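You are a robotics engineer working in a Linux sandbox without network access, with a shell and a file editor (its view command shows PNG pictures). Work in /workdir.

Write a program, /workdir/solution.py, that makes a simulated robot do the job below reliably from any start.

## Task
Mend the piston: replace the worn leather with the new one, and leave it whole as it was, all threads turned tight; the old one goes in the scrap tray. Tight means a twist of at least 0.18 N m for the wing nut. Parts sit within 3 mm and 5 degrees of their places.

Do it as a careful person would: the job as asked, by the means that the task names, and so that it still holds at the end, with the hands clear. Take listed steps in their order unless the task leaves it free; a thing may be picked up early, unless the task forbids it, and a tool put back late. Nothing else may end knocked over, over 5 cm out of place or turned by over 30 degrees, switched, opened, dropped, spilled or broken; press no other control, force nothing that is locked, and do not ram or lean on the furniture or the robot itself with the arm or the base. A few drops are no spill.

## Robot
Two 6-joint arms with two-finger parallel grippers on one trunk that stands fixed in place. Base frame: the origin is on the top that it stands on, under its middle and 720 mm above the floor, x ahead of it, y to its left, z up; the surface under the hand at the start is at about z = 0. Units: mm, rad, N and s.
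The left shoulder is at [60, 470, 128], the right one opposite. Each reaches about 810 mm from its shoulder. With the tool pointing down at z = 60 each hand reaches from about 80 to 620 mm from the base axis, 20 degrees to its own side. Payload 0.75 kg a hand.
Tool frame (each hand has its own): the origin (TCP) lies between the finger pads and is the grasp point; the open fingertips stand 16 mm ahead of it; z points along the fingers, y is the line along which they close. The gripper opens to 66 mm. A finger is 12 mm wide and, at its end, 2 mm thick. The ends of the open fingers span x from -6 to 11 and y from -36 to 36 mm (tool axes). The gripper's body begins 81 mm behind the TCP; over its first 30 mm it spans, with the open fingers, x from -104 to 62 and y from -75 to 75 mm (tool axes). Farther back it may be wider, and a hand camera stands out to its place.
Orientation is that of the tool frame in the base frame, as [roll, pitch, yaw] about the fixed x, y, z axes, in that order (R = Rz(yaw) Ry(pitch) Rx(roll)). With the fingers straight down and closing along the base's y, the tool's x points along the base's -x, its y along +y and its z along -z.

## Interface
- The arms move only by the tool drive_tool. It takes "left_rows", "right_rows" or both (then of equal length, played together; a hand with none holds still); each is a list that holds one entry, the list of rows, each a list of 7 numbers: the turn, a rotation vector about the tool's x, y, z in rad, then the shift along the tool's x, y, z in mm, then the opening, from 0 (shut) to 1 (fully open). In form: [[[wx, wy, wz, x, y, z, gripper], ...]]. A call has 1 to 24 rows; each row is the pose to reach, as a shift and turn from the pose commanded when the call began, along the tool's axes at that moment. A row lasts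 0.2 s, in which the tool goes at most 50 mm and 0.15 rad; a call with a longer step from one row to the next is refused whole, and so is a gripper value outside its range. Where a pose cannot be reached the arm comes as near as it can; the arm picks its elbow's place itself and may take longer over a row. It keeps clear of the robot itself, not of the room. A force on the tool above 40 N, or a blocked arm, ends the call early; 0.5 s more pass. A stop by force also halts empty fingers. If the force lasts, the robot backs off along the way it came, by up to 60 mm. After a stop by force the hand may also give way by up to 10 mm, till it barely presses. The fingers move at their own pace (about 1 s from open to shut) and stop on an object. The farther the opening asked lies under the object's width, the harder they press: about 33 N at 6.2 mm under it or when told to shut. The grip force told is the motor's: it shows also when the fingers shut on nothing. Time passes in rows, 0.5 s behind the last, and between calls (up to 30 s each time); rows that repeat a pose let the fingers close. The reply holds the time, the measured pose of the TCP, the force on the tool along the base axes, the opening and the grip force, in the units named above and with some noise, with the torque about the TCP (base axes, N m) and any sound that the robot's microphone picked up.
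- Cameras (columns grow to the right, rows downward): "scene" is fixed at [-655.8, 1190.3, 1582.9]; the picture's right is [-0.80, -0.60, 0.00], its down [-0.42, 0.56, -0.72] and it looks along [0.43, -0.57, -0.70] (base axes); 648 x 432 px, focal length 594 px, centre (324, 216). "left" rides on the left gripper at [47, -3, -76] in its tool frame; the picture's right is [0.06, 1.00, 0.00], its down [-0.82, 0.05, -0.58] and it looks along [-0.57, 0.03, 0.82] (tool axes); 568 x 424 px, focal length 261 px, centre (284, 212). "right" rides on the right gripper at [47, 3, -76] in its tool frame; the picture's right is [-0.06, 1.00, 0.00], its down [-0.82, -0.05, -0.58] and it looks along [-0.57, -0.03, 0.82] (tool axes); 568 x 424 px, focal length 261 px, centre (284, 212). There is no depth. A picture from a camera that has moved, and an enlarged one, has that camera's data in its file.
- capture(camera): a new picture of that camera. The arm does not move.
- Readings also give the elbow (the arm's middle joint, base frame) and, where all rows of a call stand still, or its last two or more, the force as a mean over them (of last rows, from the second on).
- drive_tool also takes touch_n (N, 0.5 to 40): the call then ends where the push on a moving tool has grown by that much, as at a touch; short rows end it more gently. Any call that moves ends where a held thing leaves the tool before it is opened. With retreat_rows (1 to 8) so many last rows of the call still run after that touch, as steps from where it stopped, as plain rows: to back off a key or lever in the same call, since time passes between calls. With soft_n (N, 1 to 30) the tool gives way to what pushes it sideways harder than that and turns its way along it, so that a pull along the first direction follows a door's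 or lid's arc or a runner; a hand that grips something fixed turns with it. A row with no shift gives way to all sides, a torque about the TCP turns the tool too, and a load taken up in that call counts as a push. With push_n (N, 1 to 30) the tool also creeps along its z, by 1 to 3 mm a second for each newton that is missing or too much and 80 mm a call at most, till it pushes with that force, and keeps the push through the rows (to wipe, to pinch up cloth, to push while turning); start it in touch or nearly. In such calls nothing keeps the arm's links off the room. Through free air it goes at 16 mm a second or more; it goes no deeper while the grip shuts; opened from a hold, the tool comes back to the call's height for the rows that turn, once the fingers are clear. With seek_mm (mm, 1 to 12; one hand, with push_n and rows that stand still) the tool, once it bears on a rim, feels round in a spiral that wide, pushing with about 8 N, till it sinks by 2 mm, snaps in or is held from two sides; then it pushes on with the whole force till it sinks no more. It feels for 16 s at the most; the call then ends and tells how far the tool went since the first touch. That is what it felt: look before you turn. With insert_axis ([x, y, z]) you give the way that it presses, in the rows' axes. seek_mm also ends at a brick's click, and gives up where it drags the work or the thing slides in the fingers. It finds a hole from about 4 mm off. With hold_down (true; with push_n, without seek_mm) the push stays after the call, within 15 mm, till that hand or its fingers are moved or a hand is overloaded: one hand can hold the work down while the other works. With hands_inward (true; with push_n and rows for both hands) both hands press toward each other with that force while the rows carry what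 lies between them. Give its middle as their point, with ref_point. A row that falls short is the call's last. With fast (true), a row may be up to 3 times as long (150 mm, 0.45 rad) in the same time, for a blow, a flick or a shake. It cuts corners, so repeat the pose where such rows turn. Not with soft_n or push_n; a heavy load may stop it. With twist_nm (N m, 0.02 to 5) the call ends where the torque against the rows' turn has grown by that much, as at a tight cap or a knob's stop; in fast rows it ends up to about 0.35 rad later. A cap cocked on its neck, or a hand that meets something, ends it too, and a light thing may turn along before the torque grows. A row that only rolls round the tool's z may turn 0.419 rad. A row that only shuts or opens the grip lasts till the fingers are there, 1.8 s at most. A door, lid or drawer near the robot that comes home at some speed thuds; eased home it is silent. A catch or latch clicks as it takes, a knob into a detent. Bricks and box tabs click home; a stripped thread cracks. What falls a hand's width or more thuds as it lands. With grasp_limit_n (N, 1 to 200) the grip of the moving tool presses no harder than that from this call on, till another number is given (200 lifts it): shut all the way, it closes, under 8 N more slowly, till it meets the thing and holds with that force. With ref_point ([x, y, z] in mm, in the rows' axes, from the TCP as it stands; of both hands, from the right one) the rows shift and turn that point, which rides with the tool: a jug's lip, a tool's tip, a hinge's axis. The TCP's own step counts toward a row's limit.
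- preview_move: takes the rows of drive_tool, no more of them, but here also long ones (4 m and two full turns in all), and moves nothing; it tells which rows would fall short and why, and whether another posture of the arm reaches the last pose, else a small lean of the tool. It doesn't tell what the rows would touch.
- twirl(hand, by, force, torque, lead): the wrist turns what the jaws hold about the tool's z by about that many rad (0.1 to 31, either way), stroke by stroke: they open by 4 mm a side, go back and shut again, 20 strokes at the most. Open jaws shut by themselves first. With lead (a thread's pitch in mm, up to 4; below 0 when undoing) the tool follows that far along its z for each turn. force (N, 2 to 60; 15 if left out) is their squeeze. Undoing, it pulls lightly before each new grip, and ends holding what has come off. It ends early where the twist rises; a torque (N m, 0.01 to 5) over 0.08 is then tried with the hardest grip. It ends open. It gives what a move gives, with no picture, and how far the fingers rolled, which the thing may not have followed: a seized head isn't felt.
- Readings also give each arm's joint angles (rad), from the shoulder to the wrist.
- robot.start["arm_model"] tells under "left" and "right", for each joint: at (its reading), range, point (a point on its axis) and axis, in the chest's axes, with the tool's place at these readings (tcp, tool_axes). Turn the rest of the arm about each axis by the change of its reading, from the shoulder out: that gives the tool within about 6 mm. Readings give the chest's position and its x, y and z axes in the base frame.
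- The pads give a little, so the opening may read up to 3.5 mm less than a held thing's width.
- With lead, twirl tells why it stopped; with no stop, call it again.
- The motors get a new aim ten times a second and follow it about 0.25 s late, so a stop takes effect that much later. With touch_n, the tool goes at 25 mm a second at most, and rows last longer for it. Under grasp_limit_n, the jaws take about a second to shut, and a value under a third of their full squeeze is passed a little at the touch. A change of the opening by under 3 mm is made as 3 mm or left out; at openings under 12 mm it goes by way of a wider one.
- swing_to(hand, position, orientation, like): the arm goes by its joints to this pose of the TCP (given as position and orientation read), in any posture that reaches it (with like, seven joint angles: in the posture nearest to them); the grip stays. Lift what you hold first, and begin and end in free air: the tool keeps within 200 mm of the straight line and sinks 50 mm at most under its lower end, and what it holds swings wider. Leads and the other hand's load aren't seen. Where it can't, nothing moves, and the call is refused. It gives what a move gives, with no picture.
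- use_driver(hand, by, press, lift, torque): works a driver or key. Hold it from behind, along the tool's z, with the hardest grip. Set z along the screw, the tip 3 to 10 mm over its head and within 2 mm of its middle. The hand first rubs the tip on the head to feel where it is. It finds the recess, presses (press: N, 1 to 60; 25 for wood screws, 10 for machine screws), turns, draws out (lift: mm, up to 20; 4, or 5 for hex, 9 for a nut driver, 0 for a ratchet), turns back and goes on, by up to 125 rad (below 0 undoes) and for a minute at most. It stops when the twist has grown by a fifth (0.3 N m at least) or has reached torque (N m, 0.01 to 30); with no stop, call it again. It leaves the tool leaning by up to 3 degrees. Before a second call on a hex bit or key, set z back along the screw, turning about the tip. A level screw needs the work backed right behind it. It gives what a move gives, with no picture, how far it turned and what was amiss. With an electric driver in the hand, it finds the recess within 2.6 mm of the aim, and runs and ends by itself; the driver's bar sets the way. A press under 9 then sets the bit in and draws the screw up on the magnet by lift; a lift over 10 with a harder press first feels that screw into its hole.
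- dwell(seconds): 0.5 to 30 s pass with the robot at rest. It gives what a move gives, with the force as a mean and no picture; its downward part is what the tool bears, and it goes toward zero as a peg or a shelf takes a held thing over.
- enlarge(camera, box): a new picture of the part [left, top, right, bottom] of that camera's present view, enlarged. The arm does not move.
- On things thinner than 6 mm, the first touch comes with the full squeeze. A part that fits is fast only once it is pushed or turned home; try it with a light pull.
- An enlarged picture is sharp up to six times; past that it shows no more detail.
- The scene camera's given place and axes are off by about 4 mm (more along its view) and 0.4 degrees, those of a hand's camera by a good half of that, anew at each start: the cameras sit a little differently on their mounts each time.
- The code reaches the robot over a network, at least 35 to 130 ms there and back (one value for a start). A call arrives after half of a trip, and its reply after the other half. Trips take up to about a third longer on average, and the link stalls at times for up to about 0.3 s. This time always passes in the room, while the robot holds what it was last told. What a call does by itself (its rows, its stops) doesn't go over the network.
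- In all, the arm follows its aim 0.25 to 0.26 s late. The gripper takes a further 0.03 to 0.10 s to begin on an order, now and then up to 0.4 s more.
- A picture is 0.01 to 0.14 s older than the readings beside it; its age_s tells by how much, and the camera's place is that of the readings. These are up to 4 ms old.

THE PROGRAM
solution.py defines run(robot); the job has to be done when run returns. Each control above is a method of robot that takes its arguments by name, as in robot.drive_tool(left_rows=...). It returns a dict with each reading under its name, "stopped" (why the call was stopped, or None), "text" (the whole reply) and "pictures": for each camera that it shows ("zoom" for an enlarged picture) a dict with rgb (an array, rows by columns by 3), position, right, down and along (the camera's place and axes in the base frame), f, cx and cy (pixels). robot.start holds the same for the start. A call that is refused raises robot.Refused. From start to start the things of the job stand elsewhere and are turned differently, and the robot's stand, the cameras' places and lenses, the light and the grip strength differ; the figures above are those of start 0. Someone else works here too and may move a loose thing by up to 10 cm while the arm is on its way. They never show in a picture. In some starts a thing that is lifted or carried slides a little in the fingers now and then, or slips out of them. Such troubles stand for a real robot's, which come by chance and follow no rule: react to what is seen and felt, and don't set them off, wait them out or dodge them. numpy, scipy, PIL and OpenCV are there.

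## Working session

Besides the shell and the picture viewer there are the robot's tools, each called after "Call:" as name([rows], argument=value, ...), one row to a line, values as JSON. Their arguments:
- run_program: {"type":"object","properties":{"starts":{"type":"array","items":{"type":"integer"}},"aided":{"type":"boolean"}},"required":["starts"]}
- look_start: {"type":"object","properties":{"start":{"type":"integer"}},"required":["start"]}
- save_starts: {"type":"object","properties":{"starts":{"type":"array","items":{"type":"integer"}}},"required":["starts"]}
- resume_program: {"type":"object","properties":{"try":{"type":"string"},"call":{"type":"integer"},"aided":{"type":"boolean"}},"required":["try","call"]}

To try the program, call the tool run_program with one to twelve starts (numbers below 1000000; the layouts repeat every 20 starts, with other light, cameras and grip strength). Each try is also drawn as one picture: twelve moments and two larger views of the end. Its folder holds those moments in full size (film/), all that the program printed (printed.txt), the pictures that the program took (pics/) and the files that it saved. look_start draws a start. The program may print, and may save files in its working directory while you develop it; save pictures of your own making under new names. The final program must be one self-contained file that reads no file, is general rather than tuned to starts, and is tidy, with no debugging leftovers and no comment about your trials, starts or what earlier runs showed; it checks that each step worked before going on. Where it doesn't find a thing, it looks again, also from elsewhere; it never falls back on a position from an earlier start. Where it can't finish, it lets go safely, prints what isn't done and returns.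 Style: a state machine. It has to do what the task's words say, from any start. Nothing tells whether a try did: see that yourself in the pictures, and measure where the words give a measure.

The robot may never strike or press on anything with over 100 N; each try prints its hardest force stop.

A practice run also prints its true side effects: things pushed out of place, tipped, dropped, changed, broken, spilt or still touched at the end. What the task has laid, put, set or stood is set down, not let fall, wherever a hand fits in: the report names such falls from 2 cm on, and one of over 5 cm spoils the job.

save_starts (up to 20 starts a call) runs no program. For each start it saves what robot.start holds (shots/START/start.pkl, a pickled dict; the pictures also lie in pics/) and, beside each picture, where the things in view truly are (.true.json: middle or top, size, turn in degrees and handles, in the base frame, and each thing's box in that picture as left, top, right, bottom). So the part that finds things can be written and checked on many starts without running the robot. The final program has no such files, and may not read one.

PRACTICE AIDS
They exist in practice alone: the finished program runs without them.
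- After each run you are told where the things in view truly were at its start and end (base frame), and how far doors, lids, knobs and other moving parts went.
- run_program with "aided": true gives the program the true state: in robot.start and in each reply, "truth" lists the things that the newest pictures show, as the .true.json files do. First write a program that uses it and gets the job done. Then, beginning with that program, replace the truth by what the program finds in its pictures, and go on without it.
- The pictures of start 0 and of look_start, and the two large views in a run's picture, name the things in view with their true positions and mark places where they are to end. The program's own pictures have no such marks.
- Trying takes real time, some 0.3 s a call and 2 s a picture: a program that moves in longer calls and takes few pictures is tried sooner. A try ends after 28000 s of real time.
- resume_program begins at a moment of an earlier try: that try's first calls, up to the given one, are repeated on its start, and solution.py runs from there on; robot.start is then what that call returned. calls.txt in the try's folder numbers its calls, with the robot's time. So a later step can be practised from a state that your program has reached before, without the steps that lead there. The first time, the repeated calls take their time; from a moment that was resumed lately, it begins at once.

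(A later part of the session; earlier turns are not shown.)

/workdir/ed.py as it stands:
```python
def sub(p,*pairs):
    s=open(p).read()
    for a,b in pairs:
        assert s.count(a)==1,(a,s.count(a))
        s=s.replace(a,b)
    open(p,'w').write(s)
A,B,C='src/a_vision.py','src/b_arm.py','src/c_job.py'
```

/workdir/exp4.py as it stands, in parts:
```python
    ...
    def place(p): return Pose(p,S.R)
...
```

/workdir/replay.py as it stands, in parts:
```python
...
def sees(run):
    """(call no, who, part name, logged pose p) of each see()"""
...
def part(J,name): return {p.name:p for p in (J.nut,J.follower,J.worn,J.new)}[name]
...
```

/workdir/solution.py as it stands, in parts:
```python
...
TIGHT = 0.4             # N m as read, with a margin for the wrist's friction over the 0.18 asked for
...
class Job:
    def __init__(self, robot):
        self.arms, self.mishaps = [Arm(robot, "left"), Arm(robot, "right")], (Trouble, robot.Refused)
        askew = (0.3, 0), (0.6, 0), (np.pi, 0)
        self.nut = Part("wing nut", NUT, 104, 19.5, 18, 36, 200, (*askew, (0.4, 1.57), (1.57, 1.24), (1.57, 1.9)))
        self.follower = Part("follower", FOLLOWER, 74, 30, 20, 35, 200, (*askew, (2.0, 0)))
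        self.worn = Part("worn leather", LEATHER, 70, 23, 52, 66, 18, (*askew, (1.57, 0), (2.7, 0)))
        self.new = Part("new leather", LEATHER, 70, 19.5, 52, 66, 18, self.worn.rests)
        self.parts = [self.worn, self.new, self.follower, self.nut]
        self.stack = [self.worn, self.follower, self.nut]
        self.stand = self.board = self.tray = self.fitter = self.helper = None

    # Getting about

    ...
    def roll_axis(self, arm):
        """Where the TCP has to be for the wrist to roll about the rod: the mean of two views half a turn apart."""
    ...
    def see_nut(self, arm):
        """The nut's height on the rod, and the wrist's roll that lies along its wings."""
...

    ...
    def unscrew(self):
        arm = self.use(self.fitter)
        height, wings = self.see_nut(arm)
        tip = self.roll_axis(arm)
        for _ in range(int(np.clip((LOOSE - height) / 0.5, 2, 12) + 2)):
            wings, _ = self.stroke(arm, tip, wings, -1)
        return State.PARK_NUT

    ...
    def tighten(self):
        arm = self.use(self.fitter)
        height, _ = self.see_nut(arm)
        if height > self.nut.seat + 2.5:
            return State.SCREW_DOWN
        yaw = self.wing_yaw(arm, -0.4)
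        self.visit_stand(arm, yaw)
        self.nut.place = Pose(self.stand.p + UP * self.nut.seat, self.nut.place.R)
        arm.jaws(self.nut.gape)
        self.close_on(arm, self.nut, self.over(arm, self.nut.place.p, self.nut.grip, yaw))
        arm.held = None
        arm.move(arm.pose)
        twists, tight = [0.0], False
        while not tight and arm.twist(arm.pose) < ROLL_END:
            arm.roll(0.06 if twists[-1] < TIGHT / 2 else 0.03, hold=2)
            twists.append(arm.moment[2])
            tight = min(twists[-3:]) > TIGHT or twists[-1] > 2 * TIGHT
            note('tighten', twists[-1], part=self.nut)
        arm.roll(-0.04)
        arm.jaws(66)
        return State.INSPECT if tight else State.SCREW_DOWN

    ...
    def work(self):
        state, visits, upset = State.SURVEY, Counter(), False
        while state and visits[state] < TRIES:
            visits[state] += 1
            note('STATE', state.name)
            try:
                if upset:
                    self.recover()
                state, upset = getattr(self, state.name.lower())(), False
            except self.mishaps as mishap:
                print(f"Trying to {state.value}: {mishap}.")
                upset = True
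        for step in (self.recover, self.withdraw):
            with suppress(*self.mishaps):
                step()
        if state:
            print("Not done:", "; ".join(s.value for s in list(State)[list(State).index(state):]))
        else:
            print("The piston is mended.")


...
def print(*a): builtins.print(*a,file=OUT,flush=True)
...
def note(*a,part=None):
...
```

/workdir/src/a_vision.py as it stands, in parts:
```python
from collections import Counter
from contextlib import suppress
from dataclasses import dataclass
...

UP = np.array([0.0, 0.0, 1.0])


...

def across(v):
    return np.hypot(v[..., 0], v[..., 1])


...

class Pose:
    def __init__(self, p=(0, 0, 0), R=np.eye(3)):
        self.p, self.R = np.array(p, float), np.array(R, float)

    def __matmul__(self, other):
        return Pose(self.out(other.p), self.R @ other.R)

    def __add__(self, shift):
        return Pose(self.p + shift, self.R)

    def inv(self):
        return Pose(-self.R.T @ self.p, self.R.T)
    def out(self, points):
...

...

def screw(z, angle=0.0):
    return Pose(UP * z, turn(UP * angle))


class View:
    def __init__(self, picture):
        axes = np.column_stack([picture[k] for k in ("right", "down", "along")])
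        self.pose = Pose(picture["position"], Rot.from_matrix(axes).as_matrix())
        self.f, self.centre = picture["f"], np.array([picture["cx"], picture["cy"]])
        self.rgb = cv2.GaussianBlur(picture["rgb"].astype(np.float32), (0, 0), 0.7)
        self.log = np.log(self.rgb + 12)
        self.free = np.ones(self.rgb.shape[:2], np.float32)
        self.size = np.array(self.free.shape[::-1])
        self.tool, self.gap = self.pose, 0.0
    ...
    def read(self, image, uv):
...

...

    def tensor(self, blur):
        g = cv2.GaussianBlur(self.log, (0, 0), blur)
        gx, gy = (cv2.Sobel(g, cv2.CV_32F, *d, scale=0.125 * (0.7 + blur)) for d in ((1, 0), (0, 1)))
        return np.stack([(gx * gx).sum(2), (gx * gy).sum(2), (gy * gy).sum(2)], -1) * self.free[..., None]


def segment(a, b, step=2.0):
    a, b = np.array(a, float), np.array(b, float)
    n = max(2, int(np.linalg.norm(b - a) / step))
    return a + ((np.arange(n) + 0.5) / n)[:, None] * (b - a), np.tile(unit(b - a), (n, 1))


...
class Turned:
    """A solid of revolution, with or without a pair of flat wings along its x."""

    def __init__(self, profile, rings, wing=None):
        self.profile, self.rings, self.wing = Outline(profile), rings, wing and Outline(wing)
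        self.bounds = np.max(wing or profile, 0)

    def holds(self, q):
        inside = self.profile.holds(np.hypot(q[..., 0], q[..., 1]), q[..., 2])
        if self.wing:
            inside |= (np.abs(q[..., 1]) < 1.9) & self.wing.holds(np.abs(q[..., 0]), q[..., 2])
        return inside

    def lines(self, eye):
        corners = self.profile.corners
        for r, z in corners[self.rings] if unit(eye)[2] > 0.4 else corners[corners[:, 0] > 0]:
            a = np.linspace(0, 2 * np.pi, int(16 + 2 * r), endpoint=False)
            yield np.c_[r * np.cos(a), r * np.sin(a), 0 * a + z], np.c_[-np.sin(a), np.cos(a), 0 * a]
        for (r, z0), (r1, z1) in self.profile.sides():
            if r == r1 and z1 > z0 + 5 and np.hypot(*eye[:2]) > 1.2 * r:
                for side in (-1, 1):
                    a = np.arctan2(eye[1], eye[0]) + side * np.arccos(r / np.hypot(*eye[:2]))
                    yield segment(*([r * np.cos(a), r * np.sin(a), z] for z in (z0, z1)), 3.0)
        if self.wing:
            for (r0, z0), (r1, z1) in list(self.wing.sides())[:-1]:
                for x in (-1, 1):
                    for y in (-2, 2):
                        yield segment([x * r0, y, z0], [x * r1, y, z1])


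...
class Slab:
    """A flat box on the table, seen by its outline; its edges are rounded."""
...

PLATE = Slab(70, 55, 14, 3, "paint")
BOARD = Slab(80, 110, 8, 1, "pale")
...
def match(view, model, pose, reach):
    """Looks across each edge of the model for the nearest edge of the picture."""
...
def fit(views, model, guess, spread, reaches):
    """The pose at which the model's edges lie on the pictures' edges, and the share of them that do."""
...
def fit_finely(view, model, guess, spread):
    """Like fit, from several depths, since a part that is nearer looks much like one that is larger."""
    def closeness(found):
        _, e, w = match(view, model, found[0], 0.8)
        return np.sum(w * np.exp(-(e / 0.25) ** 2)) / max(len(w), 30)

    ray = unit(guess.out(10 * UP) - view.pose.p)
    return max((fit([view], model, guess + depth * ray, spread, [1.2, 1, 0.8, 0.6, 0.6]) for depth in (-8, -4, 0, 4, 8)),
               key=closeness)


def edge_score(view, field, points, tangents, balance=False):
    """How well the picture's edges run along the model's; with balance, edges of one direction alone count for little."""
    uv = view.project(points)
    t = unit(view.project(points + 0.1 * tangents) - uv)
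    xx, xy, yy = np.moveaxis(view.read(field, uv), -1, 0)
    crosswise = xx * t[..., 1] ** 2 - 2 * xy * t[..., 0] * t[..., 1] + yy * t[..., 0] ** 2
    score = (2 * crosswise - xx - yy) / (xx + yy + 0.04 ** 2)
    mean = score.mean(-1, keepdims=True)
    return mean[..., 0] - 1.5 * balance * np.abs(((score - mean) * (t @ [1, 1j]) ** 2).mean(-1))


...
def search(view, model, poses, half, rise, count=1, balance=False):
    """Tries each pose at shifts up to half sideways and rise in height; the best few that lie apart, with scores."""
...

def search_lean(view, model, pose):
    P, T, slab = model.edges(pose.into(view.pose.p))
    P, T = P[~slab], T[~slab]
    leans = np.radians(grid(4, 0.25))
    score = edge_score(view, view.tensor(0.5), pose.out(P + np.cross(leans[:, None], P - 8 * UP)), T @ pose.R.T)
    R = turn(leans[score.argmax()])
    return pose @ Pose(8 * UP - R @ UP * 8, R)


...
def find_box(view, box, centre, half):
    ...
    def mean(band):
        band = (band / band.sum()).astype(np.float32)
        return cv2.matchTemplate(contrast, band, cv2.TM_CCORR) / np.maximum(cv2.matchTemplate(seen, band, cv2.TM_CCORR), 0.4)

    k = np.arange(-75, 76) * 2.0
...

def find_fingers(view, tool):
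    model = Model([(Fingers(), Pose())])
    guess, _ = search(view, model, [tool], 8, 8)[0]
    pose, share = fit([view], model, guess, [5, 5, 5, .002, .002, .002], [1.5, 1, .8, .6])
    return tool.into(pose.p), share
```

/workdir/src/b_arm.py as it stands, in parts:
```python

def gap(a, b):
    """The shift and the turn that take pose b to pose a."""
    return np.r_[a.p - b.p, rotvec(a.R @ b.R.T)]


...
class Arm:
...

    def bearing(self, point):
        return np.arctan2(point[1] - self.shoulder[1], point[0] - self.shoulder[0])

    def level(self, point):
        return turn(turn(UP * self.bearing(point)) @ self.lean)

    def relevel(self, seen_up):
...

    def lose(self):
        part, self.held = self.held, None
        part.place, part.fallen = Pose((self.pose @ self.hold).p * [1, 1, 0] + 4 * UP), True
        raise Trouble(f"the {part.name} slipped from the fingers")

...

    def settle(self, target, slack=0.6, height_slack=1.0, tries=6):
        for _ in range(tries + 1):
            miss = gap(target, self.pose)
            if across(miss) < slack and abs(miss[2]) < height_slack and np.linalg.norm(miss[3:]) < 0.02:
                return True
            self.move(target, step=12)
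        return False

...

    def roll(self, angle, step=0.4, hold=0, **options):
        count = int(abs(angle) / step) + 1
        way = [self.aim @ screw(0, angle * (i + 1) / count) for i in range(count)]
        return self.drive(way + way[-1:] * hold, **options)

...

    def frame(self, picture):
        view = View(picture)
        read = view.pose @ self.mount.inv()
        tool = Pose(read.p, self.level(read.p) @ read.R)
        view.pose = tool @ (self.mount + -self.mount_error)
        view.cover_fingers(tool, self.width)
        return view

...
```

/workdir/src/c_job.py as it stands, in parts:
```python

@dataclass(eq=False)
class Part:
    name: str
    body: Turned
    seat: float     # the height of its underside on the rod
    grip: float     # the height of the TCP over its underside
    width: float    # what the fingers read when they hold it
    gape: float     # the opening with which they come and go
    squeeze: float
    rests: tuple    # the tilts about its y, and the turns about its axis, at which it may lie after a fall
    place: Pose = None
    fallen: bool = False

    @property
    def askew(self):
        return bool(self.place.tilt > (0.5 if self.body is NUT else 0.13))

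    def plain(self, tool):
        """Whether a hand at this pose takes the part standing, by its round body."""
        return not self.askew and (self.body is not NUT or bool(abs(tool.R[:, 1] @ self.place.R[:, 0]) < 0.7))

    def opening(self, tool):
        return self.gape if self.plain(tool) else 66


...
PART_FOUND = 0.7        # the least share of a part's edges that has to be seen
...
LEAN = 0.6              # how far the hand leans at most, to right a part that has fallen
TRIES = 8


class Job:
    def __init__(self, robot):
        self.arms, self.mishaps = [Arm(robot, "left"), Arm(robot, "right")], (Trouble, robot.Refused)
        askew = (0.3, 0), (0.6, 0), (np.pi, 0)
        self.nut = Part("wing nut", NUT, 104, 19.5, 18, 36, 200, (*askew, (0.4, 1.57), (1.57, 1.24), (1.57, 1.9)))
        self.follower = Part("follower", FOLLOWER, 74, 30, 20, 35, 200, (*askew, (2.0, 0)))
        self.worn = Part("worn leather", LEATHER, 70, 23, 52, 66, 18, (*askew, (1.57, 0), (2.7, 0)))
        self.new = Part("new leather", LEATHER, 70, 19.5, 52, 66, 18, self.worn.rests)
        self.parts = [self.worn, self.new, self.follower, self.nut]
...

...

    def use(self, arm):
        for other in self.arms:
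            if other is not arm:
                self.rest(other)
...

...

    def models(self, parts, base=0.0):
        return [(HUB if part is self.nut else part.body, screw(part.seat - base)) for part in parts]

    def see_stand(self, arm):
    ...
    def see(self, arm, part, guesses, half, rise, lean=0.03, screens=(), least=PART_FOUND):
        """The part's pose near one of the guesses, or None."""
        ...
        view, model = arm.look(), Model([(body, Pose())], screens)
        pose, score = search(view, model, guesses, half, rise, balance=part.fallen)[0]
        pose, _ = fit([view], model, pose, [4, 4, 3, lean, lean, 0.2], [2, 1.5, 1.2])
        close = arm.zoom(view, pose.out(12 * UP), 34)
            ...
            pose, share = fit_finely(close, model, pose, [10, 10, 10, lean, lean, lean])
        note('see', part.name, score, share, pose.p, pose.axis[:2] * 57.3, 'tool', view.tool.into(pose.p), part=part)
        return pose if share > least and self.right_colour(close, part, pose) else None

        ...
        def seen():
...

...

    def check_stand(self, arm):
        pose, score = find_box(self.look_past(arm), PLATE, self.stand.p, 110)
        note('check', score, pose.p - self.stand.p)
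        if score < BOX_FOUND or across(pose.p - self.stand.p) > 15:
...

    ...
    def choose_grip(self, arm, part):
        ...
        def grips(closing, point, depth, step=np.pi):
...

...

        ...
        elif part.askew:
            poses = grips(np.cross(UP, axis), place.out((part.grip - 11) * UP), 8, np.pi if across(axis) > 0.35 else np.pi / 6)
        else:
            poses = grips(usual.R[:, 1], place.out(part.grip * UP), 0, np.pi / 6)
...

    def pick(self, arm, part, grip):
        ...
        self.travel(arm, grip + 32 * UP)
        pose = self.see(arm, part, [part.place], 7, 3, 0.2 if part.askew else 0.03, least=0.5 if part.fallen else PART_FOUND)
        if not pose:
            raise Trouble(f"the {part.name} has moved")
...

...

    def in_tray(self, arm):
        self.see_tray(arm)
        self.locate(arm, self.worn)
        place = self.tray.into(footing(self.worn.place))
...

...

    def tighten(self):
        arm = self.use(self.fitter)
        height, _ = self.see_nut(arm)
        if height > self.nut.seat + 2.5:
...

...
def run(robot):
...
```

```bash
cd /workdir && python - <<'EOF'
from ed import *
sub(A,
('''from collections import Counter
''','''"""Mends the piston: wing nut, follower and worn leather off the rod; new leather, follower and wing nut on.

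Everything is found by fitting edge models of the parts to the hand cameras' pictures, and is gripped with the hand
that saw it, so that most of the arm's errors cancel. The job is a state machine: a state looks at the work, does its
step and names the next state; after a mishap the hands are emptied and the state starts afresh.
Units: mm, rad, N and N m, in the base frame.
"""
from collections import Counter
'''),
('''UP = np.array([0.0, 0.0, 1.0])
''','''# Geometry

UP = np.array([0.0, 0.0, 1.0])
'''),
('''def across(v):
''','''def across(v):
    """The length of a vector's level part."""
'''),
('''class Pose:
''','''class Pose:
    """A frame: its origin p and its axes R. Adding a vector shifts it."""

'''),
('''def screw(z, angle=0.0):
''','''def screw(z, angle=0.0):
    """A shift along z with a turn about it."""
'''),
('''class View:
''','''# Pictures, and the models that are fitted to them

class View:
    """A picture with its camera; 'free' marks the pixels that nothing covers."""

'''),
('''    def tensor(self, blur):
''','''    def tensor(self, blur):
        """The structure tensor: how strong the edges at each pixel are, and how they run."""
'''),
('''def segment(a, b, step=2.0):
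''','''def segment(a, b, step=2.0):
    """Points along a straight edge, with their tangents."""
'''),
('''    """A solid of revolution, with or without a pair of flat wings along its x."""
''','''    """A solid of revolution, with or without flat wings along its x; 'rings' are the corners seen from above."""
'''),
('''PLATE = Slab(70, 55''','''# The parts' shapes. The origin is the middle of the underside; for the rod, that of the stand's plate.
PLATE = Slab(70, 55'''),
('''    return max((fit([view], model, guess + depth * ray, spread, [1.2, 1, 0.8, 0.6, 0.6]) for depth in (-8, -4, 0, 4, 8)),
               key=closeness)
''','''    starts = [guess + depth * ray for depth in (-8, -4, 0, 4, 8)]
    return max((fit([view], model, start, spread, [1.2, 1, 0.8, 0.6, 0.6]) for start in starts), key=closeness)
'''),
('''"""How well the picture's edges run along the model's; with balance, edges of one direction alone count for little."""''',
 '''"""How well the picture's edges run along the model's; with balance, one direction alone counts for little."""'''),
('''def search_lean(view, model, pose):
''','''def search_lean(view, model, pose):
    """The stand's pose, leant about its foot till the rod lies where the picture shows it."""
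'''),
('''        return cv2.matchTemplate(contrast, band, cv2.TM_CCORR) / np.maximum(cv2.matchTemplate(seen, band, cv2.TM_CCORR), 0.4)
''','''        total, share = (cv2.matchTemplate(image, band, cv2.TM_CCORR) for image in (contrast, seen))
        return total / np.maximum(share, 0.4)
'''),
('''def find_fingers(view, tool):
''','''def find_fingers(view, tool):
    """How far from their given place the camera sees the fingers, and the share of their edges that it sees."""
'''),
('''[5, 5, 5, .002, .002, .002], [1.5, 1, .8, .6]''','''[5, 5, 5, 0.002, 0.002, 0.002], [1.5, 1, 0.8, 0.6]'''),
)
sub(B,
('''def gap(a, b):''','''# The arms

def gap(a, b):'''),
('''    def bearing(self, point):
''','''    def bearing(self, point):
        """The direction from the shoulder to the point."""
'''),
('''    def level(self, point):
''','''    def level(self, point):
        """The rotation that corrects the orientation read at this point."""
'''),
('''    def lose(self):
''','''    def lose(self):
        """Gives the held part up as fallen, somewhere under the hand."""
'''),
('''    def settle(self, target, slack=0.6, height_slack=1.0, tries=6):
''','''    def settle(self, target, slack=0.6, height_slack=1.0, tries=6):
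        """Moves again and again till the tool is read at the target."""
'''),
('''    def roll(self, angle, step=0.4, hold=0, **options):
''','''    def roll(self, angle, step=0.4, hold=0, **options):
        """Turns the wrist about the tool's z, and stands still for 'hold' rows at the end."""
'''),
('''    def frame(self, picture):
''','''    def frame(self, picture):
        """The picture as a view from the camera's corrected place."""
'''),
)
sub(C,
('''@dataclass(eq=False)
class Part:
''','''# The job

@dataclass(eq=False)
class Part:
    """A piece of the piston, how to hold it, and where it was last seen."""

'''),
('''    squeeze: float
''','''    squeeze: float  # the limit of the grip's force
'''),
('''class Job:
''','''class Job:
    """The fitter is the arm on the spares board's side, the helper the one on the scrap tray's."""

'''),
('''(Trouble, robot.Refused)''','''(Trouble, robot.Refused, ValueError)'''),
('''        pose, score = search(view, model, guesses, half, rise, balance=part.fallen)[0]
''','''        pose, _ = search(view, model, guesses, half, rise, balance=part.fallen)[0]
'''),
('''note('see', part.name, score, share''','''note('see', part.name, share'''),
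('''            poses = grips(np.cross(UP, axis), place.out((part.grip - 11) * UP), 8, np.pi if across(axis) > 0.35 else np.pi / 6)
''','''            spacing = np.pi if across(axis) > 0.35 else np.pi / 6
            poses = grips(np.cross(UP, axis), place.out((part.grip - 11) * UP), 8, spacing)
'''),
('''        pose = self.see(arm, part, [part.place], 7, 3, 0.2 if part.askew else 0.03, least=0.5 if part.fallen else PART_FOUND)
''','''        pose = self.see(arm, part, [part.place], 7, 3, lean=0.2 if part.askew else 0.03,
                        least=0.5 if part.fallen else PART_FOUND)
'''),
('''TRIES = 8
''','''TRIES = 8               # how often a state may be entered
'''),
('''    def models(self, parts, base=0.0):
''','''    def models(self, parts, base=0.0):
        """The parts' round bodies, each at its seat."""
'''),
('''    def check_stand(self, arm):
''','''    def check_stand(self, arm):
        """Makes sure, with a part in the hand, that the stand is still under it."""
'''),
('''    def use(self, arm):
''','''    def use(self, arm):
        """Takes the other arm out of the way."""
'''),
('''    def in_tray(self, arm):
''','''    def in_tray(self, arm):
        """Whether the worn leather is seen lying in the tray."""
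'''),
('''    def tighten(self):
''','''    def tighten(self):
        """Grips the seated nut and turns it on in small steps till the torque stays over the limit."""
'''),
)
EOF
cat > mkf.py <<'EOF'
import re,ast,builtins
s=''.join(open('src/'+f).read() for f in ('a_vision.py','b_arm.py','c_job.py'))
s=''.join(l for l in s.splitlines(True) if not re.match(r'\s*note\(',l))
open('solution.py','w').write(s)
t=ast.parse(s)
print('lines',s.count('\n'),'long',[i+1 for i,l in enumerate(s.split('\n')) if len(l)>120])
loads={n.id for n in ast.walk(t) if isinstance(n,ast.Name) and isinstance(n.ctx,ast.Load)}|{n.attr for n in ast.walk(t) if isinstance(n,ast.Attribute) and isinstance(n.ctx,ast.Load)}
for f in ast.walk(t):
    if isinstance(f,(ast.FunctionDef,ast.ClassDef)) and f.name not in loads and not f.name.startswith('__'): print('unused def',f.name)
    if isinstance(f,ast.FunctionDef):
        st={n.id for n in ast.walk(f) if isinstance(n,ast.Name) and isinstance(n.ctx,ast.Store)}|{a.arg for a in f.args.args}
        ld={n.id for n in ast.walk(f) if isinstance(n,ast.Name) and isinstance(n.ctx,ast.Load)}
        if st-ld-{'_','self'}: print('unused in',f.name,st-ld-{'_','self'})
stores={n.id for n in ast.walk(t) if isinstance(n,ast.Name) and isinstance(n.ctx,ast.Store)}|{n.attr for n in ast.walk(t) if isinstance(n,ast.Attribute) and isinstance(n.ctx,ast.Store)}
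print('never read',stores-loads)
defs=stores|{n.name for n in ast.walk(t) if isinstance(n,(ast.FunctionDef,ast.ClassDef))}|{a.arg for a in ast.walk(t) if isinstance(a,ast.arg)}|{(a.asname or a.name) for a in ast.walk(t) if isinstance(a,ast.alias)}|set(dir(builtins))|{h.name for h in ast.walk(t) if isinstance(h,ast.ExceptHandler)}
print('undefined',{n.id for n in ast.walk(t) if isinstance(n,ast.Name)}-defs)
EOF
python mkf.py && python -c "import solution" && grep -nE "note|truth|open\(|pickle|trial|start [0-9]" solution.py; grep -n -B3 -A2 "^# " solution.py | head -70
```

```text
lines 1397 long []
unused def run
unused in lines {'eye'}
unused def survey
unused def unscrew
unused def park_nut
unused def park_follower
unused def scrap_leather
unused def fit_leather
unused def fit_follower
unused def fit_nut
unused def screw_down
unused in screw_down {'height'}
unused def tighten
unused def inspect
never read {'_'}
undefined set()
15-import numpy as np
16-from scipy.spatial.transform import Rotation as Rot
17-
18:# Geometry
19-
20-UP = np.array([0.0, 0.0, 1.0])
--
86-    return Pose(UP * z, turn(UP * angle))
87-
88-
89:# Pictures, and the models that are fitted to them
90-
91-class View:
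--
246-        return P[seen], T[seen], K[seen]
247-
248-
249:# The parts' shapes. The origin is the middle of the underside; for the rod, that of the stand's plate.
250-PLATE = Slab(70, 55, 14, 3, "paint")
251-BOARD = Slab(80, 110, 8, 1, "pale")
--
423-    return tool.into(pose.p), share
424-
425-
426:# The arms
427-
428-def gap(a, b):
--
649-        return self.frame(self.robot.enlarge(camera=self.hand, box=box)["pictures"]["zoom"])
650-
651-
652:# The job
653-
654-@dataclass(eq=False)
```

```bash
cd /workdir && python - <<'EOF'
from ed import *
sub(C,
('''        height, wings = self.see_nut(arm)
        tip = self.roll_axis(arm)
        for _ in range(15):''','''        _, wings = self.see_nut(arm)
        tip = self.roll_axis(arm)
        for _ in range(15):'''))
EOF
python mkf.py | grep -v "unused def" && python -c "import solution" && cp solution.py old/final_034.py && md5sum solution.py
```

```text
lines 1397 long []
unused in lines {'eye'}
never read {'_'}
undefined set()
553b1202e51cf31dffdae29e5678ae84  solution.py
```

Call:
run_program(starts=[100,101,102,103,104,105,106,107,108,109])

```text
start 100: the program ran to its end; ended at 935 s after 687 calls; force stops 0; side effects: none; picture: runs/034_start100/film.png
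truly, at the start (base frame, mm): clamped piston rod middle [274.0, -16.0, 59.0], turned -143.0 degrees; new leather middle [290.0, -202.0, 17.0], turned 136.0 degrees; brass follower middle [274.0, -16.0, 89.0], turned -143.0 degrees; wing nut middle [274.0, -16.0, 115.0], turned -143.0 degrees; worn leather middle [274.0, -16.0, 79.0], turned -143.0 degrees; plunger scrap top [262.0, 168.0, 4.0], turned -96.0 degrees; spares board middle [255.0, -243.0, 15.0], turned -70.0 degrees; scrap tray middle [262.0, 168.0, 14.0], turned -96.0 degrees; piston leaflet middle [533.0, 4.0, 133.0], turned -96.0 degrees
truly, at the end (base frame, mm): clamped piston rod middle [274.0, -16.0, 59.0], turned -143.0 degrees; new leather middle [274.0, -16.0, 79.0], turned 137.0 degrees; brass follower middle [273.0, -16.0, 89.0], turned -156.0 degrees; wing nut middle [274.0, -16.0, 115.0], turned 162.0 degrees; worn leather middle [269.0, 170.0, 13.0], turned -132.0 degrees; plunger scrap top [262.0, 168.0, 4.0], turned -96.0 degrees; spares board middle [255.0, -243.0, 15.0], turned -70.0 degrees; scrap tray middle [262.0, 168.0, 14.0], turned -96.0 degrees
The piston is mended.

start 101: the program ran to its end; ended at 882 s after 663 calls; force stops 0; side effects: none; picture: runs/034_start101/film.png
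truly, at the start (base frame, mm): clamped piston rod middle [225.0, -10.0, 59.0], turned -100.0 degrees; new leather middle [275.0, -207.0, 17.0], turned -74.0 degrees; brass follower middle [225.0, -10.0, 89.0], turned -100.0 degrees; wing nut middle [225.0, -10.0, 115.0], turned -100.0 degrees; worn leather middle [225.0, -10.0, 79.0], turned -100.0 degrees; plunger scrap top [254.0, 171.0, 4.0], turned -108.0 degrees; spares board middle [289.0, -213.0, 15.0], turned -101.0 degrees; scrap tray middle [254.0, 171.0, 14.0], turned -108.0 degrees; piston leaflet middle [533.0, -7.0, 133.0], turned -88.0 degrees
truly, at the end (base frame, mm): clamped piston rod middle [225.0, -10.0, 59.0], turned -100.0 degrees; new leather middle [225.0, -10.0, 79.0], turned -73.0 degrees; brass follower middle [224.0, -10.0, 89.0], turned -111.0 degrees; wing nut middle [225.0, -10.0, 115.0], turned 134.0 degrees; worn leather middle [252.0, 172.0, 13.0], turned -87.0 degrees; plunger scrap top [254.0, 171.0, 4.0], turned -108.0 degrees; scrap tray middle [254.0, 171.0, 14.0], turned -108.0 degrees; spares board middle [289.0, -213.0, 15.0], turned -101.0 degrees
The piston is mended.

start 102: the program ran to its end; ended at 864 s after 665 calls; force stops 0; side effects: none; picture: runs/034_start102/film.png
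truly, at the start (base frame, mm): clamped piston rod middle [247.0, -23.0, 59.0], turned -99.0 degrees; new leather middle [294.0, -185.0, 17.0], turned -105.0 degrees; brass follower middle [247.0, -23.0, 89.0], turned -99.0 degrees; wing nut middle [247.0, -23.0, 115.0], turned -99.0 degrees; worn leather middle [247.0, -23.0, 79.0], turned -99.0 degrees; plunger scrap top [198.0, 179.0, 4.0], turned -92.0 degrees; piston leaflet middle [490.0, -58.0, 133.0], turned -91.0 degrees; spares board middle [253.0, -215.0, 15.0], turned -86.0 degrees; scrap tray middle [198.0, 179.0, 14.0], turned -92.0 degrees
truly, at the end (base frame, mm): clamped piston rod middle [247.0, -22.0, 59.0], turned -99.0 degrees; new leather middle [248.0, -22.0, 79.0], turned -109.0 degrees; brass follower middle [247.0, -22.0, 89.0], turned -104.0 degrees; wing nut middle [247.0, -22.0, 115.0], turned 130.0 degrees; worn leather middle [201.0, 176.0, 13.0], turned -95.0 degrees; plunger scrap top [198.0, 179.0, 4.0], turned -92.0 degrees; scrap tray middle [198.0, 179.0, 14.0], turned -92.0 degrees; spares board middle [253.0, -215.0, 15.0], turned -86.0 degrees; piston leaflet middle [490.0, -58.0, 133.0], turned -91.0 degrees
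truly, parts that move: mailer right inner wall turns from 90 (shut) to 0 (open) degrees: 0 at the start, 0 to 0 on the way, 0 at the end; mailer right outer wall turns from 90 (shut) to 0 (open) degrees: 0 at the start, 0 to 0 on the way, 0 at the end
The piston is mended.

start 103: the program ran to its end; ended at 909 s after 710 calls; force stops 0; side effects: none; picture: runs/034_start103/film.png
truly, at the start (base frame, mm): clamped piston rod middle [188.0, -29.0, 59.0], turned -61.0 degrees; new leather middle [298.0, -184.0, 17.0], turned 82.0 degrees; brass follower middle [188.0, -29.0, 89.0], turned -61.0 degrees; wing nut middle [188.0, -29.0, 115.0], turned -61.0 degrees; worn leather middle [188.0, -29.0, 79.0], turned -61.0 degrees; plunger scrap top [245.0, 169.0, 4.0], turned -75.0 degrees; spares board middle [301.0, -228.0, 15.0], turned -84.0 degrees; scrap tray middle [245.0, 169.0, 14.0], turned -75.0 degrees; piston leaflet middle [557.0, -22.0, 133.0], turned -93.0 degrees
truly, at the end (base frame, mm): clamped piston rod middle [188.0, -28.0, 59.0], turned -61.0 degrees; new leather middle [189.0, -28.0, 79.0], turned 75.0 degrees; brass follower middle [188.0, -28.0, 89.0], turned -70.0 degrees; wing nut middle [188.0, -28.0, 115.0], turned 146.0 degrees; worn leather middle [244.0, 166.0, 13.0], turned -46.0 degrees; plunger scrap top [245.0, 169.0, 4.0], turned -75.0 degrees; scrap tray middle [245.0, 169.0, 14.0], turned -75.0 degrees; spares board middle [301.0, -227.0, 15.0], turned -84.0 degrees
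truly, parts that move: mailer right inner wall turns from 90 (shut) to 0 (open) degrees: 0 at the start, 0 to 0 on the way, 0 at the end; mailer right outer wall turns from 90 (shut) to 0 (open) degrees: 0 at the start, 0 to 0 on the way, 0 at the end
The piston is mended.

start 104: the program ran to its end; ended at 927 s after 678 calls; force stops 0; side effects: none; picture: runs/034_start104/film.png
truly, at the start (base frame, mm): clamped piston rod middle [190.0, -49.0, 59.0], turned -89.0 degrees; new leather middle [268.0, -197.0, 17.0], turned 78.0 degrees; brass follower middle [190.0, -49.0, 89.0], turned -89.0 degrees; wing nut middle [190.0, -49.0, 115.0], turned -89.0 degrees; worn leather middle [190.0, -49.0, 79.0], turned -89.0 degrees; plunger scrap top [284.0, 132.0, 4.0], turned -68.0 degrees; scrap tray middle [284.0, 132.0, 14.0], turned -68.0 degrees; spares board middle [288.0, -223.0, 15.0], turned -89.0 degrees; piston leaflet middle [512.0, -32.0, 133.0], turned -90.0 degrees
truly, at the end (base frame, mm): clamped piston rod middle [190.0, -49.0, 59.0], turned -89.0 degrees; new leather middle [191.0, -48.0, 79.0], turned 75.0 degrees; brass follower middle [190.0, -49.0, 89.0], turned -91.0 degrees; wing nut middle [190.0, -49.0, 115.0], turned 92.0 degrees; worn leather middle [276.0, 126.0, 13.0], turned -72.0 degrees; plunger scrap top [284.0, 132.0, 4.0], turned -68.0 degrees; spares board middle [288.0, -223.0, 15.0], turned -89.0 degrees; scrap tray middle [284.0, 132.0, 14.0], turned -68.0 degrees
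truly, parts that move: mailer right outer wall turns from 90 (shut) to 0 (open) degrees: 0 at the start, 0 to 0 on the way, 0 at the end; mailer right inner wall turns from 90 (shut) to 0 (open) degrees: 0 at the start, 0 to 0 on the way, 0 at the end
The piston is mended.

start 105: the program ran to its end; ended at 896 s after 670 calls; force stops 0; side effects: none; picture: runs/034_start105/film.png
truly, at the start (base frame, mm): clamped piston rod middle [262.0, -27.0, 59.0], turned -57.0 degrees; new leather middle [219.0, -181.0, 17.0], turned -13.0 degrees; brass follower middle [262.0, -27.0, 89.0], turned -57.0 degrees; wing nut middle [262.0, -27.0, 115.0], turned -57.0 degrees; worn leather middle [262.0, -27.0, 79.0], turned -57.0 degrees; plunger scrap top [169.0, 159.0, 4.0], turned -92.0 degrees; spares board middle [228.0, -219.0, 15.0], turned -94.0 degrees; piston leaflet middle [469.0, -51.0, 133.0], turned -90.0 degrees; scrap tray middle [169.0, 159.0, 14.0], turned -92.0 degrees
truly, at the end (base frame, mm): clamped piston rod middle [262.0, -27.0, 59.0], turned -57.0 degrees; new leather middle [262.0, -26.0, 79.0], turned -14.0 degrees; brass follower middle [262.0, -26.0, 89.0], turned -65.0 degrees; wing nut middle [262.0, -27.0, 115.0], turned 149.0 degrees; worn leather middle [170.0, 157.0, 13.0], turned -61.0 degrees; plunger scrap top [169.0, 159.0, 4.0], turned -92.0 degrees; spares board middle [228.0, -219.0, 15.0], turned -94.0 degrees; scrap tray middle [169.0, 159.0, 14.0], turned -92.0 degrees; piston leaflet middle [469.0, -51.0, 133.0], turned -90.0 degrees; white collecting cup middle [515.0, 445.0, 25.0], turned -90.0 degrees
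truly, parts that move: mailer right inner wall turns from 90 (shut) to 0 (open) degrees: 0 at the start, 0 to 0 on the way, 0 at the end; mailer right outer wall turns from 90 (shut) to 0 (open) degrees: 0 at the start, 0 to 0 on the way, 0 at the end
The piston is mended.

start 106: the program ran to its end; ended at 846 s after 639 calls; force stops 0; side effects: none; picture: runs/034_start106/film.png
truly, at the start (base frame, mm): clamped piston rod middle [201.0, -42.0, 59.0], turned -95.0 degrees; new leather middle [191.0, -194.0, 17.0], turned 150.0 degrees; brass follower middle [201.0, -42.0, 89.0], turned -95.0 degrees; wing nut middle [201.0, -42.0, 115.0], turned -95.0 degrees; worn leather middle [201.0, -42.0, 79.0], turned -95.0 degrees; plunger scrap top [158.0, 134.0, 4.0], turned -111.0 degrees; piston leaflet middle [445.0, -73.0, 133.0], turned -90.0 degrees; scrap tray middle [158.0, 134.0, 14.0], turned -111.0 degrees; spares board middle [220.0, -217.0, 15.0], turned -92.0 degrees
truly, at the end (base frame, mm): clamped piston rod middle [201.0, -42.0, 59.0], turned -95.0 degrees; new leather middle [201.0, -41.0, 79.0], turned 149.0 degrees; brass follower middle [201.0, -41.0, 89.0], turned -98.0 degrees; wing nut middle [201.0, -42.0, 115.0], turned 160.0 degrees; worn leather middle [134.0, 126.0, 13.0], turned -88.0 degrees; plunger scrap top [158.0, 134.0, 4.0], turned -111.0 degrees; spares board middle [220.0, -217.0, 15.0], turned -92.0 degrees; scrap tray middle [158.0, 134.0, 14.0], turned -111.0 degrees; piston leaflet middle [445.0, -73.0, 133.0], turned -90.0 degrees
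truly, parts that move: mailer right inner wall turns from 90 (shut) to 0 (open) degrees: 0 at the start, 0 to 0 on the way, 0 at the end; mailer right outer wall turns from 90 (shut) to 0 (open) degrees: 0 at the start, 0 to 0 on the way, 0 at the end
The piston is mended.

start 107: the program ran to its end; ended at 958 s after 722 calls; force stops 0; side effects: none; picture: runs/034_start107/film.png
truly, at the start (base frame, mm): clamped piston rod middle [200.0, -18.0, 59.0], turned -97.0 degrees; new leather middle [320.0, -190.0, 17.0], turned 149.0 degrees; brass follower middle [200.0, -18.0, 89.0], turned -97.0 degrees; wing nut middle [200.0, -18.0, 115.0], turned -97.0 degrees; worn leather middle [200.0, -18.0, 79.0], turned -97.0 degrees; plunger scrap top [242.0, 155.0, 4.0], turned -91.0 degrees; spares board middle [274.0, -200.0, 15.0], turned -87.0 degrees; scrap tray middle [242.0, 155.0, 14.0], turned -91.0 degrees; piston leaflet middle [530.0, -3.0, 133.0], turned -82.0 degrees
truly, at the end (base frame, mm): clamped piston rod middle [200.0, -18.0, 59.0], turned -97.0 degrees; new leather middle [201.0, -17.0, 79.0], turned 145.0 degrees; brass follower middle [199.0, -17.0, 89.0], turned -116.0 degrees; wing nut middle [200.0, -18.0, 115.0], turned 160.0 degrees; worn leather middle [242.0, 152.0, 13.0], turned -83.0 degrees; plunger scrap top [242.0, 155.0, 4.0], turned -91.0 degrees; spares board middle [274.0, -200.0, 15.0], turned -87.0 degrees; scrap tray middle [242.0, 155.0, 14.0], turned -91.0 degrees
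truly, parts that move: mailer right inner wall turns from 90 (shut) to 0 (open) degrees: 0 at the start, 0 to 0 on the way, 0 at the end
Trying to take the follower off: the follower slipped from the fingers.
Trying to fit the new leather: the new leather has moved.
The piston is mended.

start 108: the program ran to its end; ended at 901 s after 693 calls; force stops 0; side effects: none; picture: runs/034_start108/film.png
truly, at the start (base frame, mm): clamped piston rod middle [189.0, -19.0, 59.0], turned -112.0 degrees; new leather middle [250.0, -179.0, 17.0], turned 169.0 degrees; brass follower middle [189.0, -19.0, 89.0], turned -112.0 degrees; wing nut middle [189.0, -19.0, 115.0], turned -112.0 degrees; worn leather middle [189.0, -19.0, 79.0], turned -112.0 degrees; plunger scrap top [192.0, 156.0, 4.0], turned -90.0 degrees; piston leaflet middle [449.0, -55.0, 133.0], turned -91.0 degrees; scrap tray middle [192.0, 156.0, 14.0], turned -90.0 degrees; spares board middle [216.0, -204.0, 15.0], turned -91.0 degrees
truly, at the end (base frame, mm): clamped piston rod middle [189.0, -19.0, 59.0], turned -112.0 degrees; new leather middle [188.0, -19.0, 79.0], turned 169.0 degrees; brass follower middle [188.0, -19.0, 89.0], turned -110.0 degrees; wing nut middle [189.0, -19.0, 115.0], turned 151.0 degrees; worn leather middle [194.0, 153.0, 13.0], turned -109.0 degrees; plunger scrap top [192.0, 156.0, 4.0], turned -90.0 degrees; spares board middle [217.0, -204.0, 15.0], turned -91.0 degrees; scrap tray middle [192.0, 156.0, 14.0], turned -90.0 degrees; piston leaflet middle [449.0, -55.0, 133.0], turned -91.0 degrees
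truly, parts that move: mailer right inner wall turns from 90 (shut) to 0 (open) degrees: 0 at the start, 0 to 0 on the way, 0 at the end; mailer right outer wall turns from 90 (shut) to 0 (open) degrees: 0 at the start, 0 to 0 on the way, 0 at the end
The piston is mended.

start 109: the program ran to its end; ended at 990 s after 768 calls; force stops 0; side effects: none; picture: runs/034_start109/film.png
truly, at the start (base frame, mm): clamped piston rod middle [170.0, -26.0, 59.0], turned -110.0 degrees; new leather middle [183.0, -203.0, 17.0], turned -143.0 degrees; brass follower middle [170.0, -26.0, 89.0], turned -110.0 degrees; wing nut middle [170.0, -26.0, 115.0], turned -110.0 degrees; worn leather middle [170.0, -26.0, 79.0], turned -110.0 degrees; plunger scrap top [158.0, 181.0, 4.0], turned -106.0 degrees; piston leaflet middle [472.0, -2.0, 133.0], turned -88.0 degrees; spares board middle [214.0, -225.0, 15.0], turned -82.0 degrees; scrap tray middle [158.0, 181.0, 14.0], turned -106.0 degrees
truly, at the end (base frame, mm): clamped piston rod middle [170.0, -26.0, 59.0], turned -110.0 degrees; new leather middle [170.0, -26.0, 79.0], turned -133.0 degrees; brass follower middle [170.0, -25.0, 89.0], turned -112.0 degrees; wing nut middle [170.0, -26.0, 115.0], turned 153.0 degrees; worn leather middle [157.0, 174.0, 13.0], turned -105.0 degrees; plunger scrap top [158.0, 181.0, 4.0], turned -106.0 degrees; spares board middle [214.0, -225.0, 15.0], turned -82.0 degrees; scrap tray middle [158.0, 181.0, 14.0], turned -106.0 degrees; white collecting cup middle [515.0, 445.0, 25.0], turned -90.0 degrees
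truly, parts that move: mailer right inner wall turns from 90 (shut) to 0 (open) degrees: 0 at the start, 0 to 0 on the way, 0 at the end; mailer right outer wall turns from 90 (shut) to 0 (open) degrees: 0 at the start, 0 to 0 on the way, 0 at the end; mailer left outer wall turns from 90 (shut) to 0 (open) degrees: 0 at the start, 0 to 0 on the way, 0 at the end; mailer left inner wall turns from 90 (shut) to 0 (open) degrees: 0 at the start, 0 to 0 on the way, 0 at the end
Trying to put the worn leather in the scrap tray: the worn leather slipped from the fingers.
The piston is mended.
```

```bash
cd /workdir && ls runs/034_start107; head -c 600 runs/034_start107/calls.txt; echo ...; tail -n 45 runs/034_start107/calls.txt | cut -c1-200
```

```text
calls.txt
film
film.png
pics
printed.txt
solution.py
1 1.3 s swing_to
2 2.1 s swing_to
3 4.0 s drive_tool
4 4.1 s capture
5 4.3 s capture
6 7.5 s drive_tool
7 7.6 s capture
8 7.8 s capture
9 11.2 s drive_tool
10 13.4 s drive_tool
11 15.0 s drive_tool
12 15.1 s capture
13 15.9 s enlarge
14 17.2 s drive_tool
15 17.4 s capture
16 18.1 s enlarge
17 19.6 s drive_tool
18 21.1 s drive_tool
19 22.5 s drive_tool
20 24.3 s drive_tool
21 24.4 s capture
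22 24.6 s enlarge
23 25.3 s enlarge
24 25.5 s enlarge
25 25.6 s enlarge
26 25.9 s enlarge
27 26.1 s enlarge
28 28.2 s drive_tool
29 29.6 s drive_tool
30 31.0 s drive_tool
31 31.1 s capture
32 31.9 s enlarge
...
678 898.8 s drive_tool
679 900.0 s drive_tool
680 901.2 s drive_tool
681 902.5 s drive_tool
682 903.7 s drive_tool
683 904.9 s drive_tool
684 906.1 s drive_tool
685 907.3 s drive_tool
686 908.5 s drive_tool
687 909.7 s drive_tool
688 911.0 s drive_tool
689 912.2 s drive_tool
690 913.4 s drive_tool
691 914.6 s drive_tool
692 915.8 s drive_tool
693 917.1 s drive_tool
694 918.3 s drive_tool
695 919.5 s drive_tool
696 920.7 s drive_tool
697 922.0 s drive_tool
698 923.2 s drive_tool
699 924.4 s drive_tool
700 925.6 s drive_tool
701 926.4 s drive_tool
702 927.8 s drive_tool
703 929.2 s drive_tool
704 934.7 s drive_tool
705 935.7 s drive_tool
706 936.9 s drive_tool
707 937.0 s capture
708 937.8 s enlarge
709 938.0 s capture
710 938.4 s enlarge
711 939.9 s drive_tool
712 943.0 s drive_tool
713 947.0 s drive_tool
714 948.4 s drive_tool
715 948.5 s capture
716 949.2 s preview_move
717 951.0 s drive_tool
718 952.4 s drive_tool
719 952.5 s capture
720 952.7 s enlarge
721 954.7 s drive_tool
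722 958.3 s drive_tool
```

View /workdir/runs/034_start107/film.png

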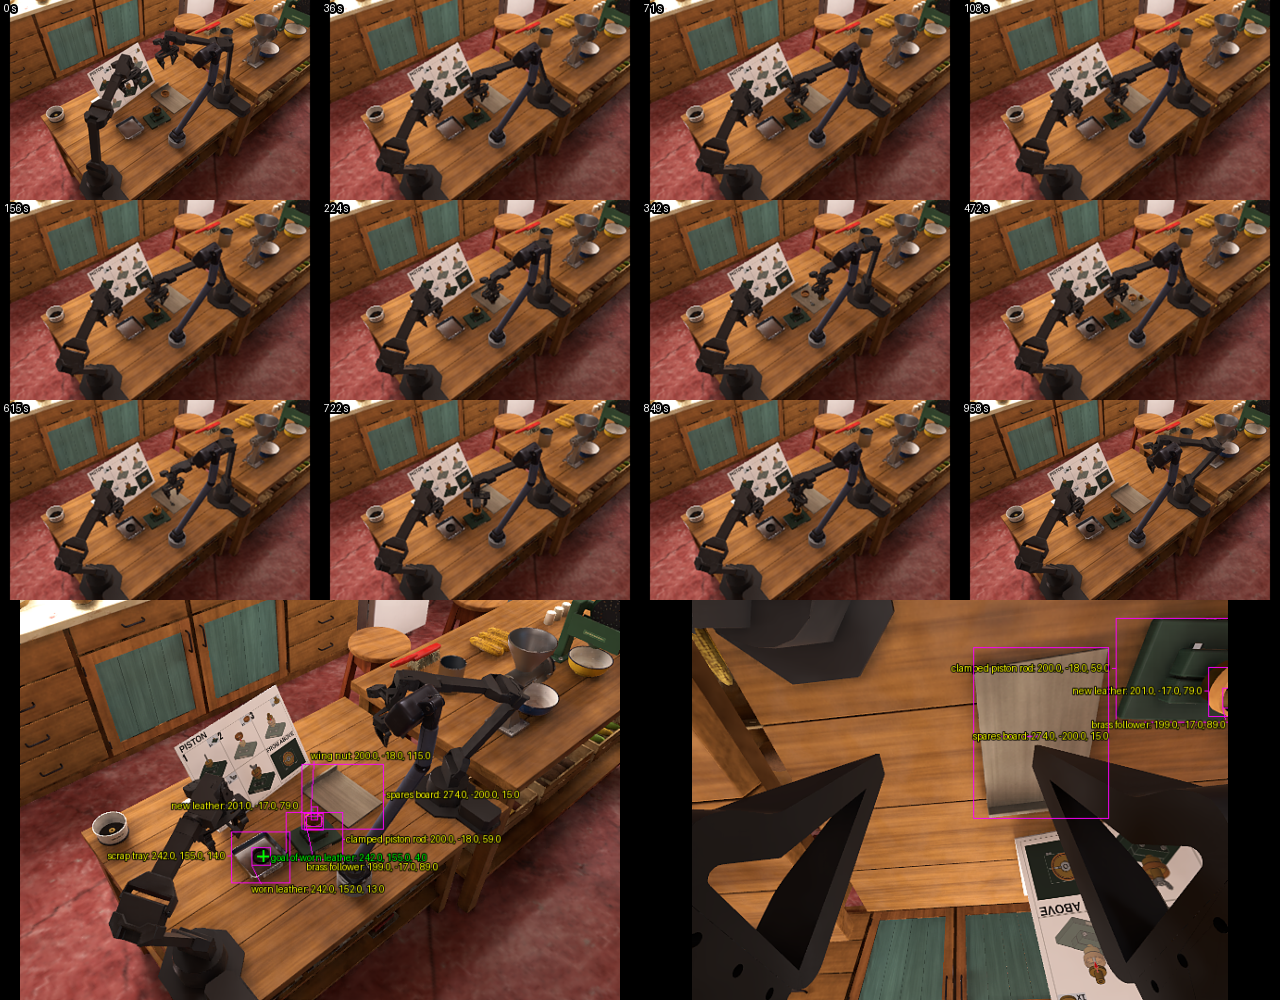

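```bash
cd /workdir && python - <<'EOF'
import glob,re,numpy as np
rows=[]
for f in sorted(glob.glob('runs/02[4-9]_*/dev.txt')+glob.glob('runs/03[0-3]_*/dev.txt')):
    L=open(f).read().split('\n')
    tw=[float(l.split()[1]) for l in L if l.startswith('tighten')]
    if not tw: continue
    free=[float(re.search(r'Mz (\S+)',l).group(1)) for l in L if l.startswith('  #') and 'roll<stroke<screw_down' in l]
    rows.append((f.split('/')[1],np.median(np.abs(free)),np.percentile(np.abs(free),90),tw[0],tw[-1],len(tw)))
a=np.array([r[1:] for r in rows])
print(len(rows),'runs; free |Mz| median',a[:,0].min(),a[:,0].max(),'p90 max',a[:,1].max(),'first step',a[:,2].min(),a[:,2].max(),'final',a[:,3].min(),a[:,3].max(),'steps',a[:,4].min(),a[:,4].max())
EOF
grep ^tighten runs/033_start76/dev.txt | awk '{printf "%s@%s ",$2,$8}'; echo; for s in 100 101 102 103 104 105 106 107 108 109; do echo -n "$s: "; python - <<EOF
L=[l.split() for l in open('/workdir/runs/034_start$s/calls.txt')]
t=[float(l[1]) for l in L if len(l)>2]
n=0;best=0
for a,b in zip(t[-80:],t[-79:]):
    n=n+1 if 1.1<b-a<1.55 else 0; best=max(best,n)
print('longest run of small steps',best)
EOF
done
```

```text
45 runs; free |Mz| median 0.01 0.035 p90 max 0.07399999999999998 first step 0.01 0.2 final 0.42 0.95 steps 14.0 54.0
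0.16@y162.0 0.12@y161.0 0.12@y161.0 0.08@y161.0 0.03@y161.0 0.05@y161.0 0.17@y161.0 0.34@y161.0 0.41@y161.0 0.45@y161.0 0.40@y161.0 0.34@y161.0 0.34@y161.0 0.13@y160.0 0.21@y156.0 0.33@y156.0 0.30@y156.0 0.13@y154.0 0.32@y154.0 0.34@y154.0 0.48@y153.0 0.66@y152.0 0.76@y151.0 
100: longest run of small steps 30
101: longest run of small steps 22
102: longest run of small steps 9
103: longest run of small steps 17
104: longest run of small steps 31
105: longest run of small steps 29
106: longest run of small steps 25
107: longest run of small steps 31
108: longest run of small steps 23
109: longest run of small steps 9
```

```bash
cd /workdir && python - <<'EOF'
from ed import *
sub(C,
('''        self.stand = self.board = self.tray = self.fitter = self.helper = None
''','''        self.stand = self.board = self.tray = self.fitter = self.helper = None
        self.torque = 0.0
'''),
('''        twists, tight = [0.0], False
''','''        torques, tight = [0.0], False
'''),
('''            arm.roll(0.06 if twists[-1] < TIGHT / 2 else 0.03, hold=2)
            twists.append(arm.moment[2])
            tight = min(twists[-3:]) > TIGHT or twists[-1] > 2 * TIGHT
            note('tighten', twists[-1], part=self.nut)
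''','''            arm.roll(0.06 if torques[-1] < TIGHT / 2 else 0.03, hold=2)
            torques.append(arm.moment[2])
            tight = min(torques[-3:]) > TIGHT or torques[-1] > 2 * TIGHT
            note('tighten', torques[-1], part=self.nut)
        self.torque = torques[-1]
'''),
('''print("The piston is mended.")''','''print(f"The piston is mended; the wing nut took {self.torque:.2f} N m.")'''),
)
EOF
python mkf.py | grep -v "unused def" && python -c "import solution" && cp solution.py old/final_035.py && diff old/final_034.py solution.py
```

```text
lines 1399 long []
unused in lines {'eye'}
never read {'_'}
undefined set()
727a728
>         self.torque = 0.0
1346c1347
<         twists, tight = [0.0], False
---
>         torques, tight = [0.0], False
1348,1350c1349,1352
<             arm.roll(0.06 if twists[-1] < TIGHT / 2 else 0.03, hold=2)
<             twists.append(arm.moment[2])
<             tight = min(twists[-3:]) > TIGHT or twists[-1] > 2 * TIGHT
---
>             arm.roll(0.06 if torques[-1] < TIGHT / 2 else 0.03, hold=2)
>             torques.append(arm.moment[2])
>             tight = min(torques[-3:]) > TIGHT or torques[-1] > 2 * TIGHT
>         self.torque = torques[-1]
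1393c1395
<             print("The piston is mended.")
---
>             print(f"The piston is mended; the wing nut took {self.torque:.2f} N m.")
```

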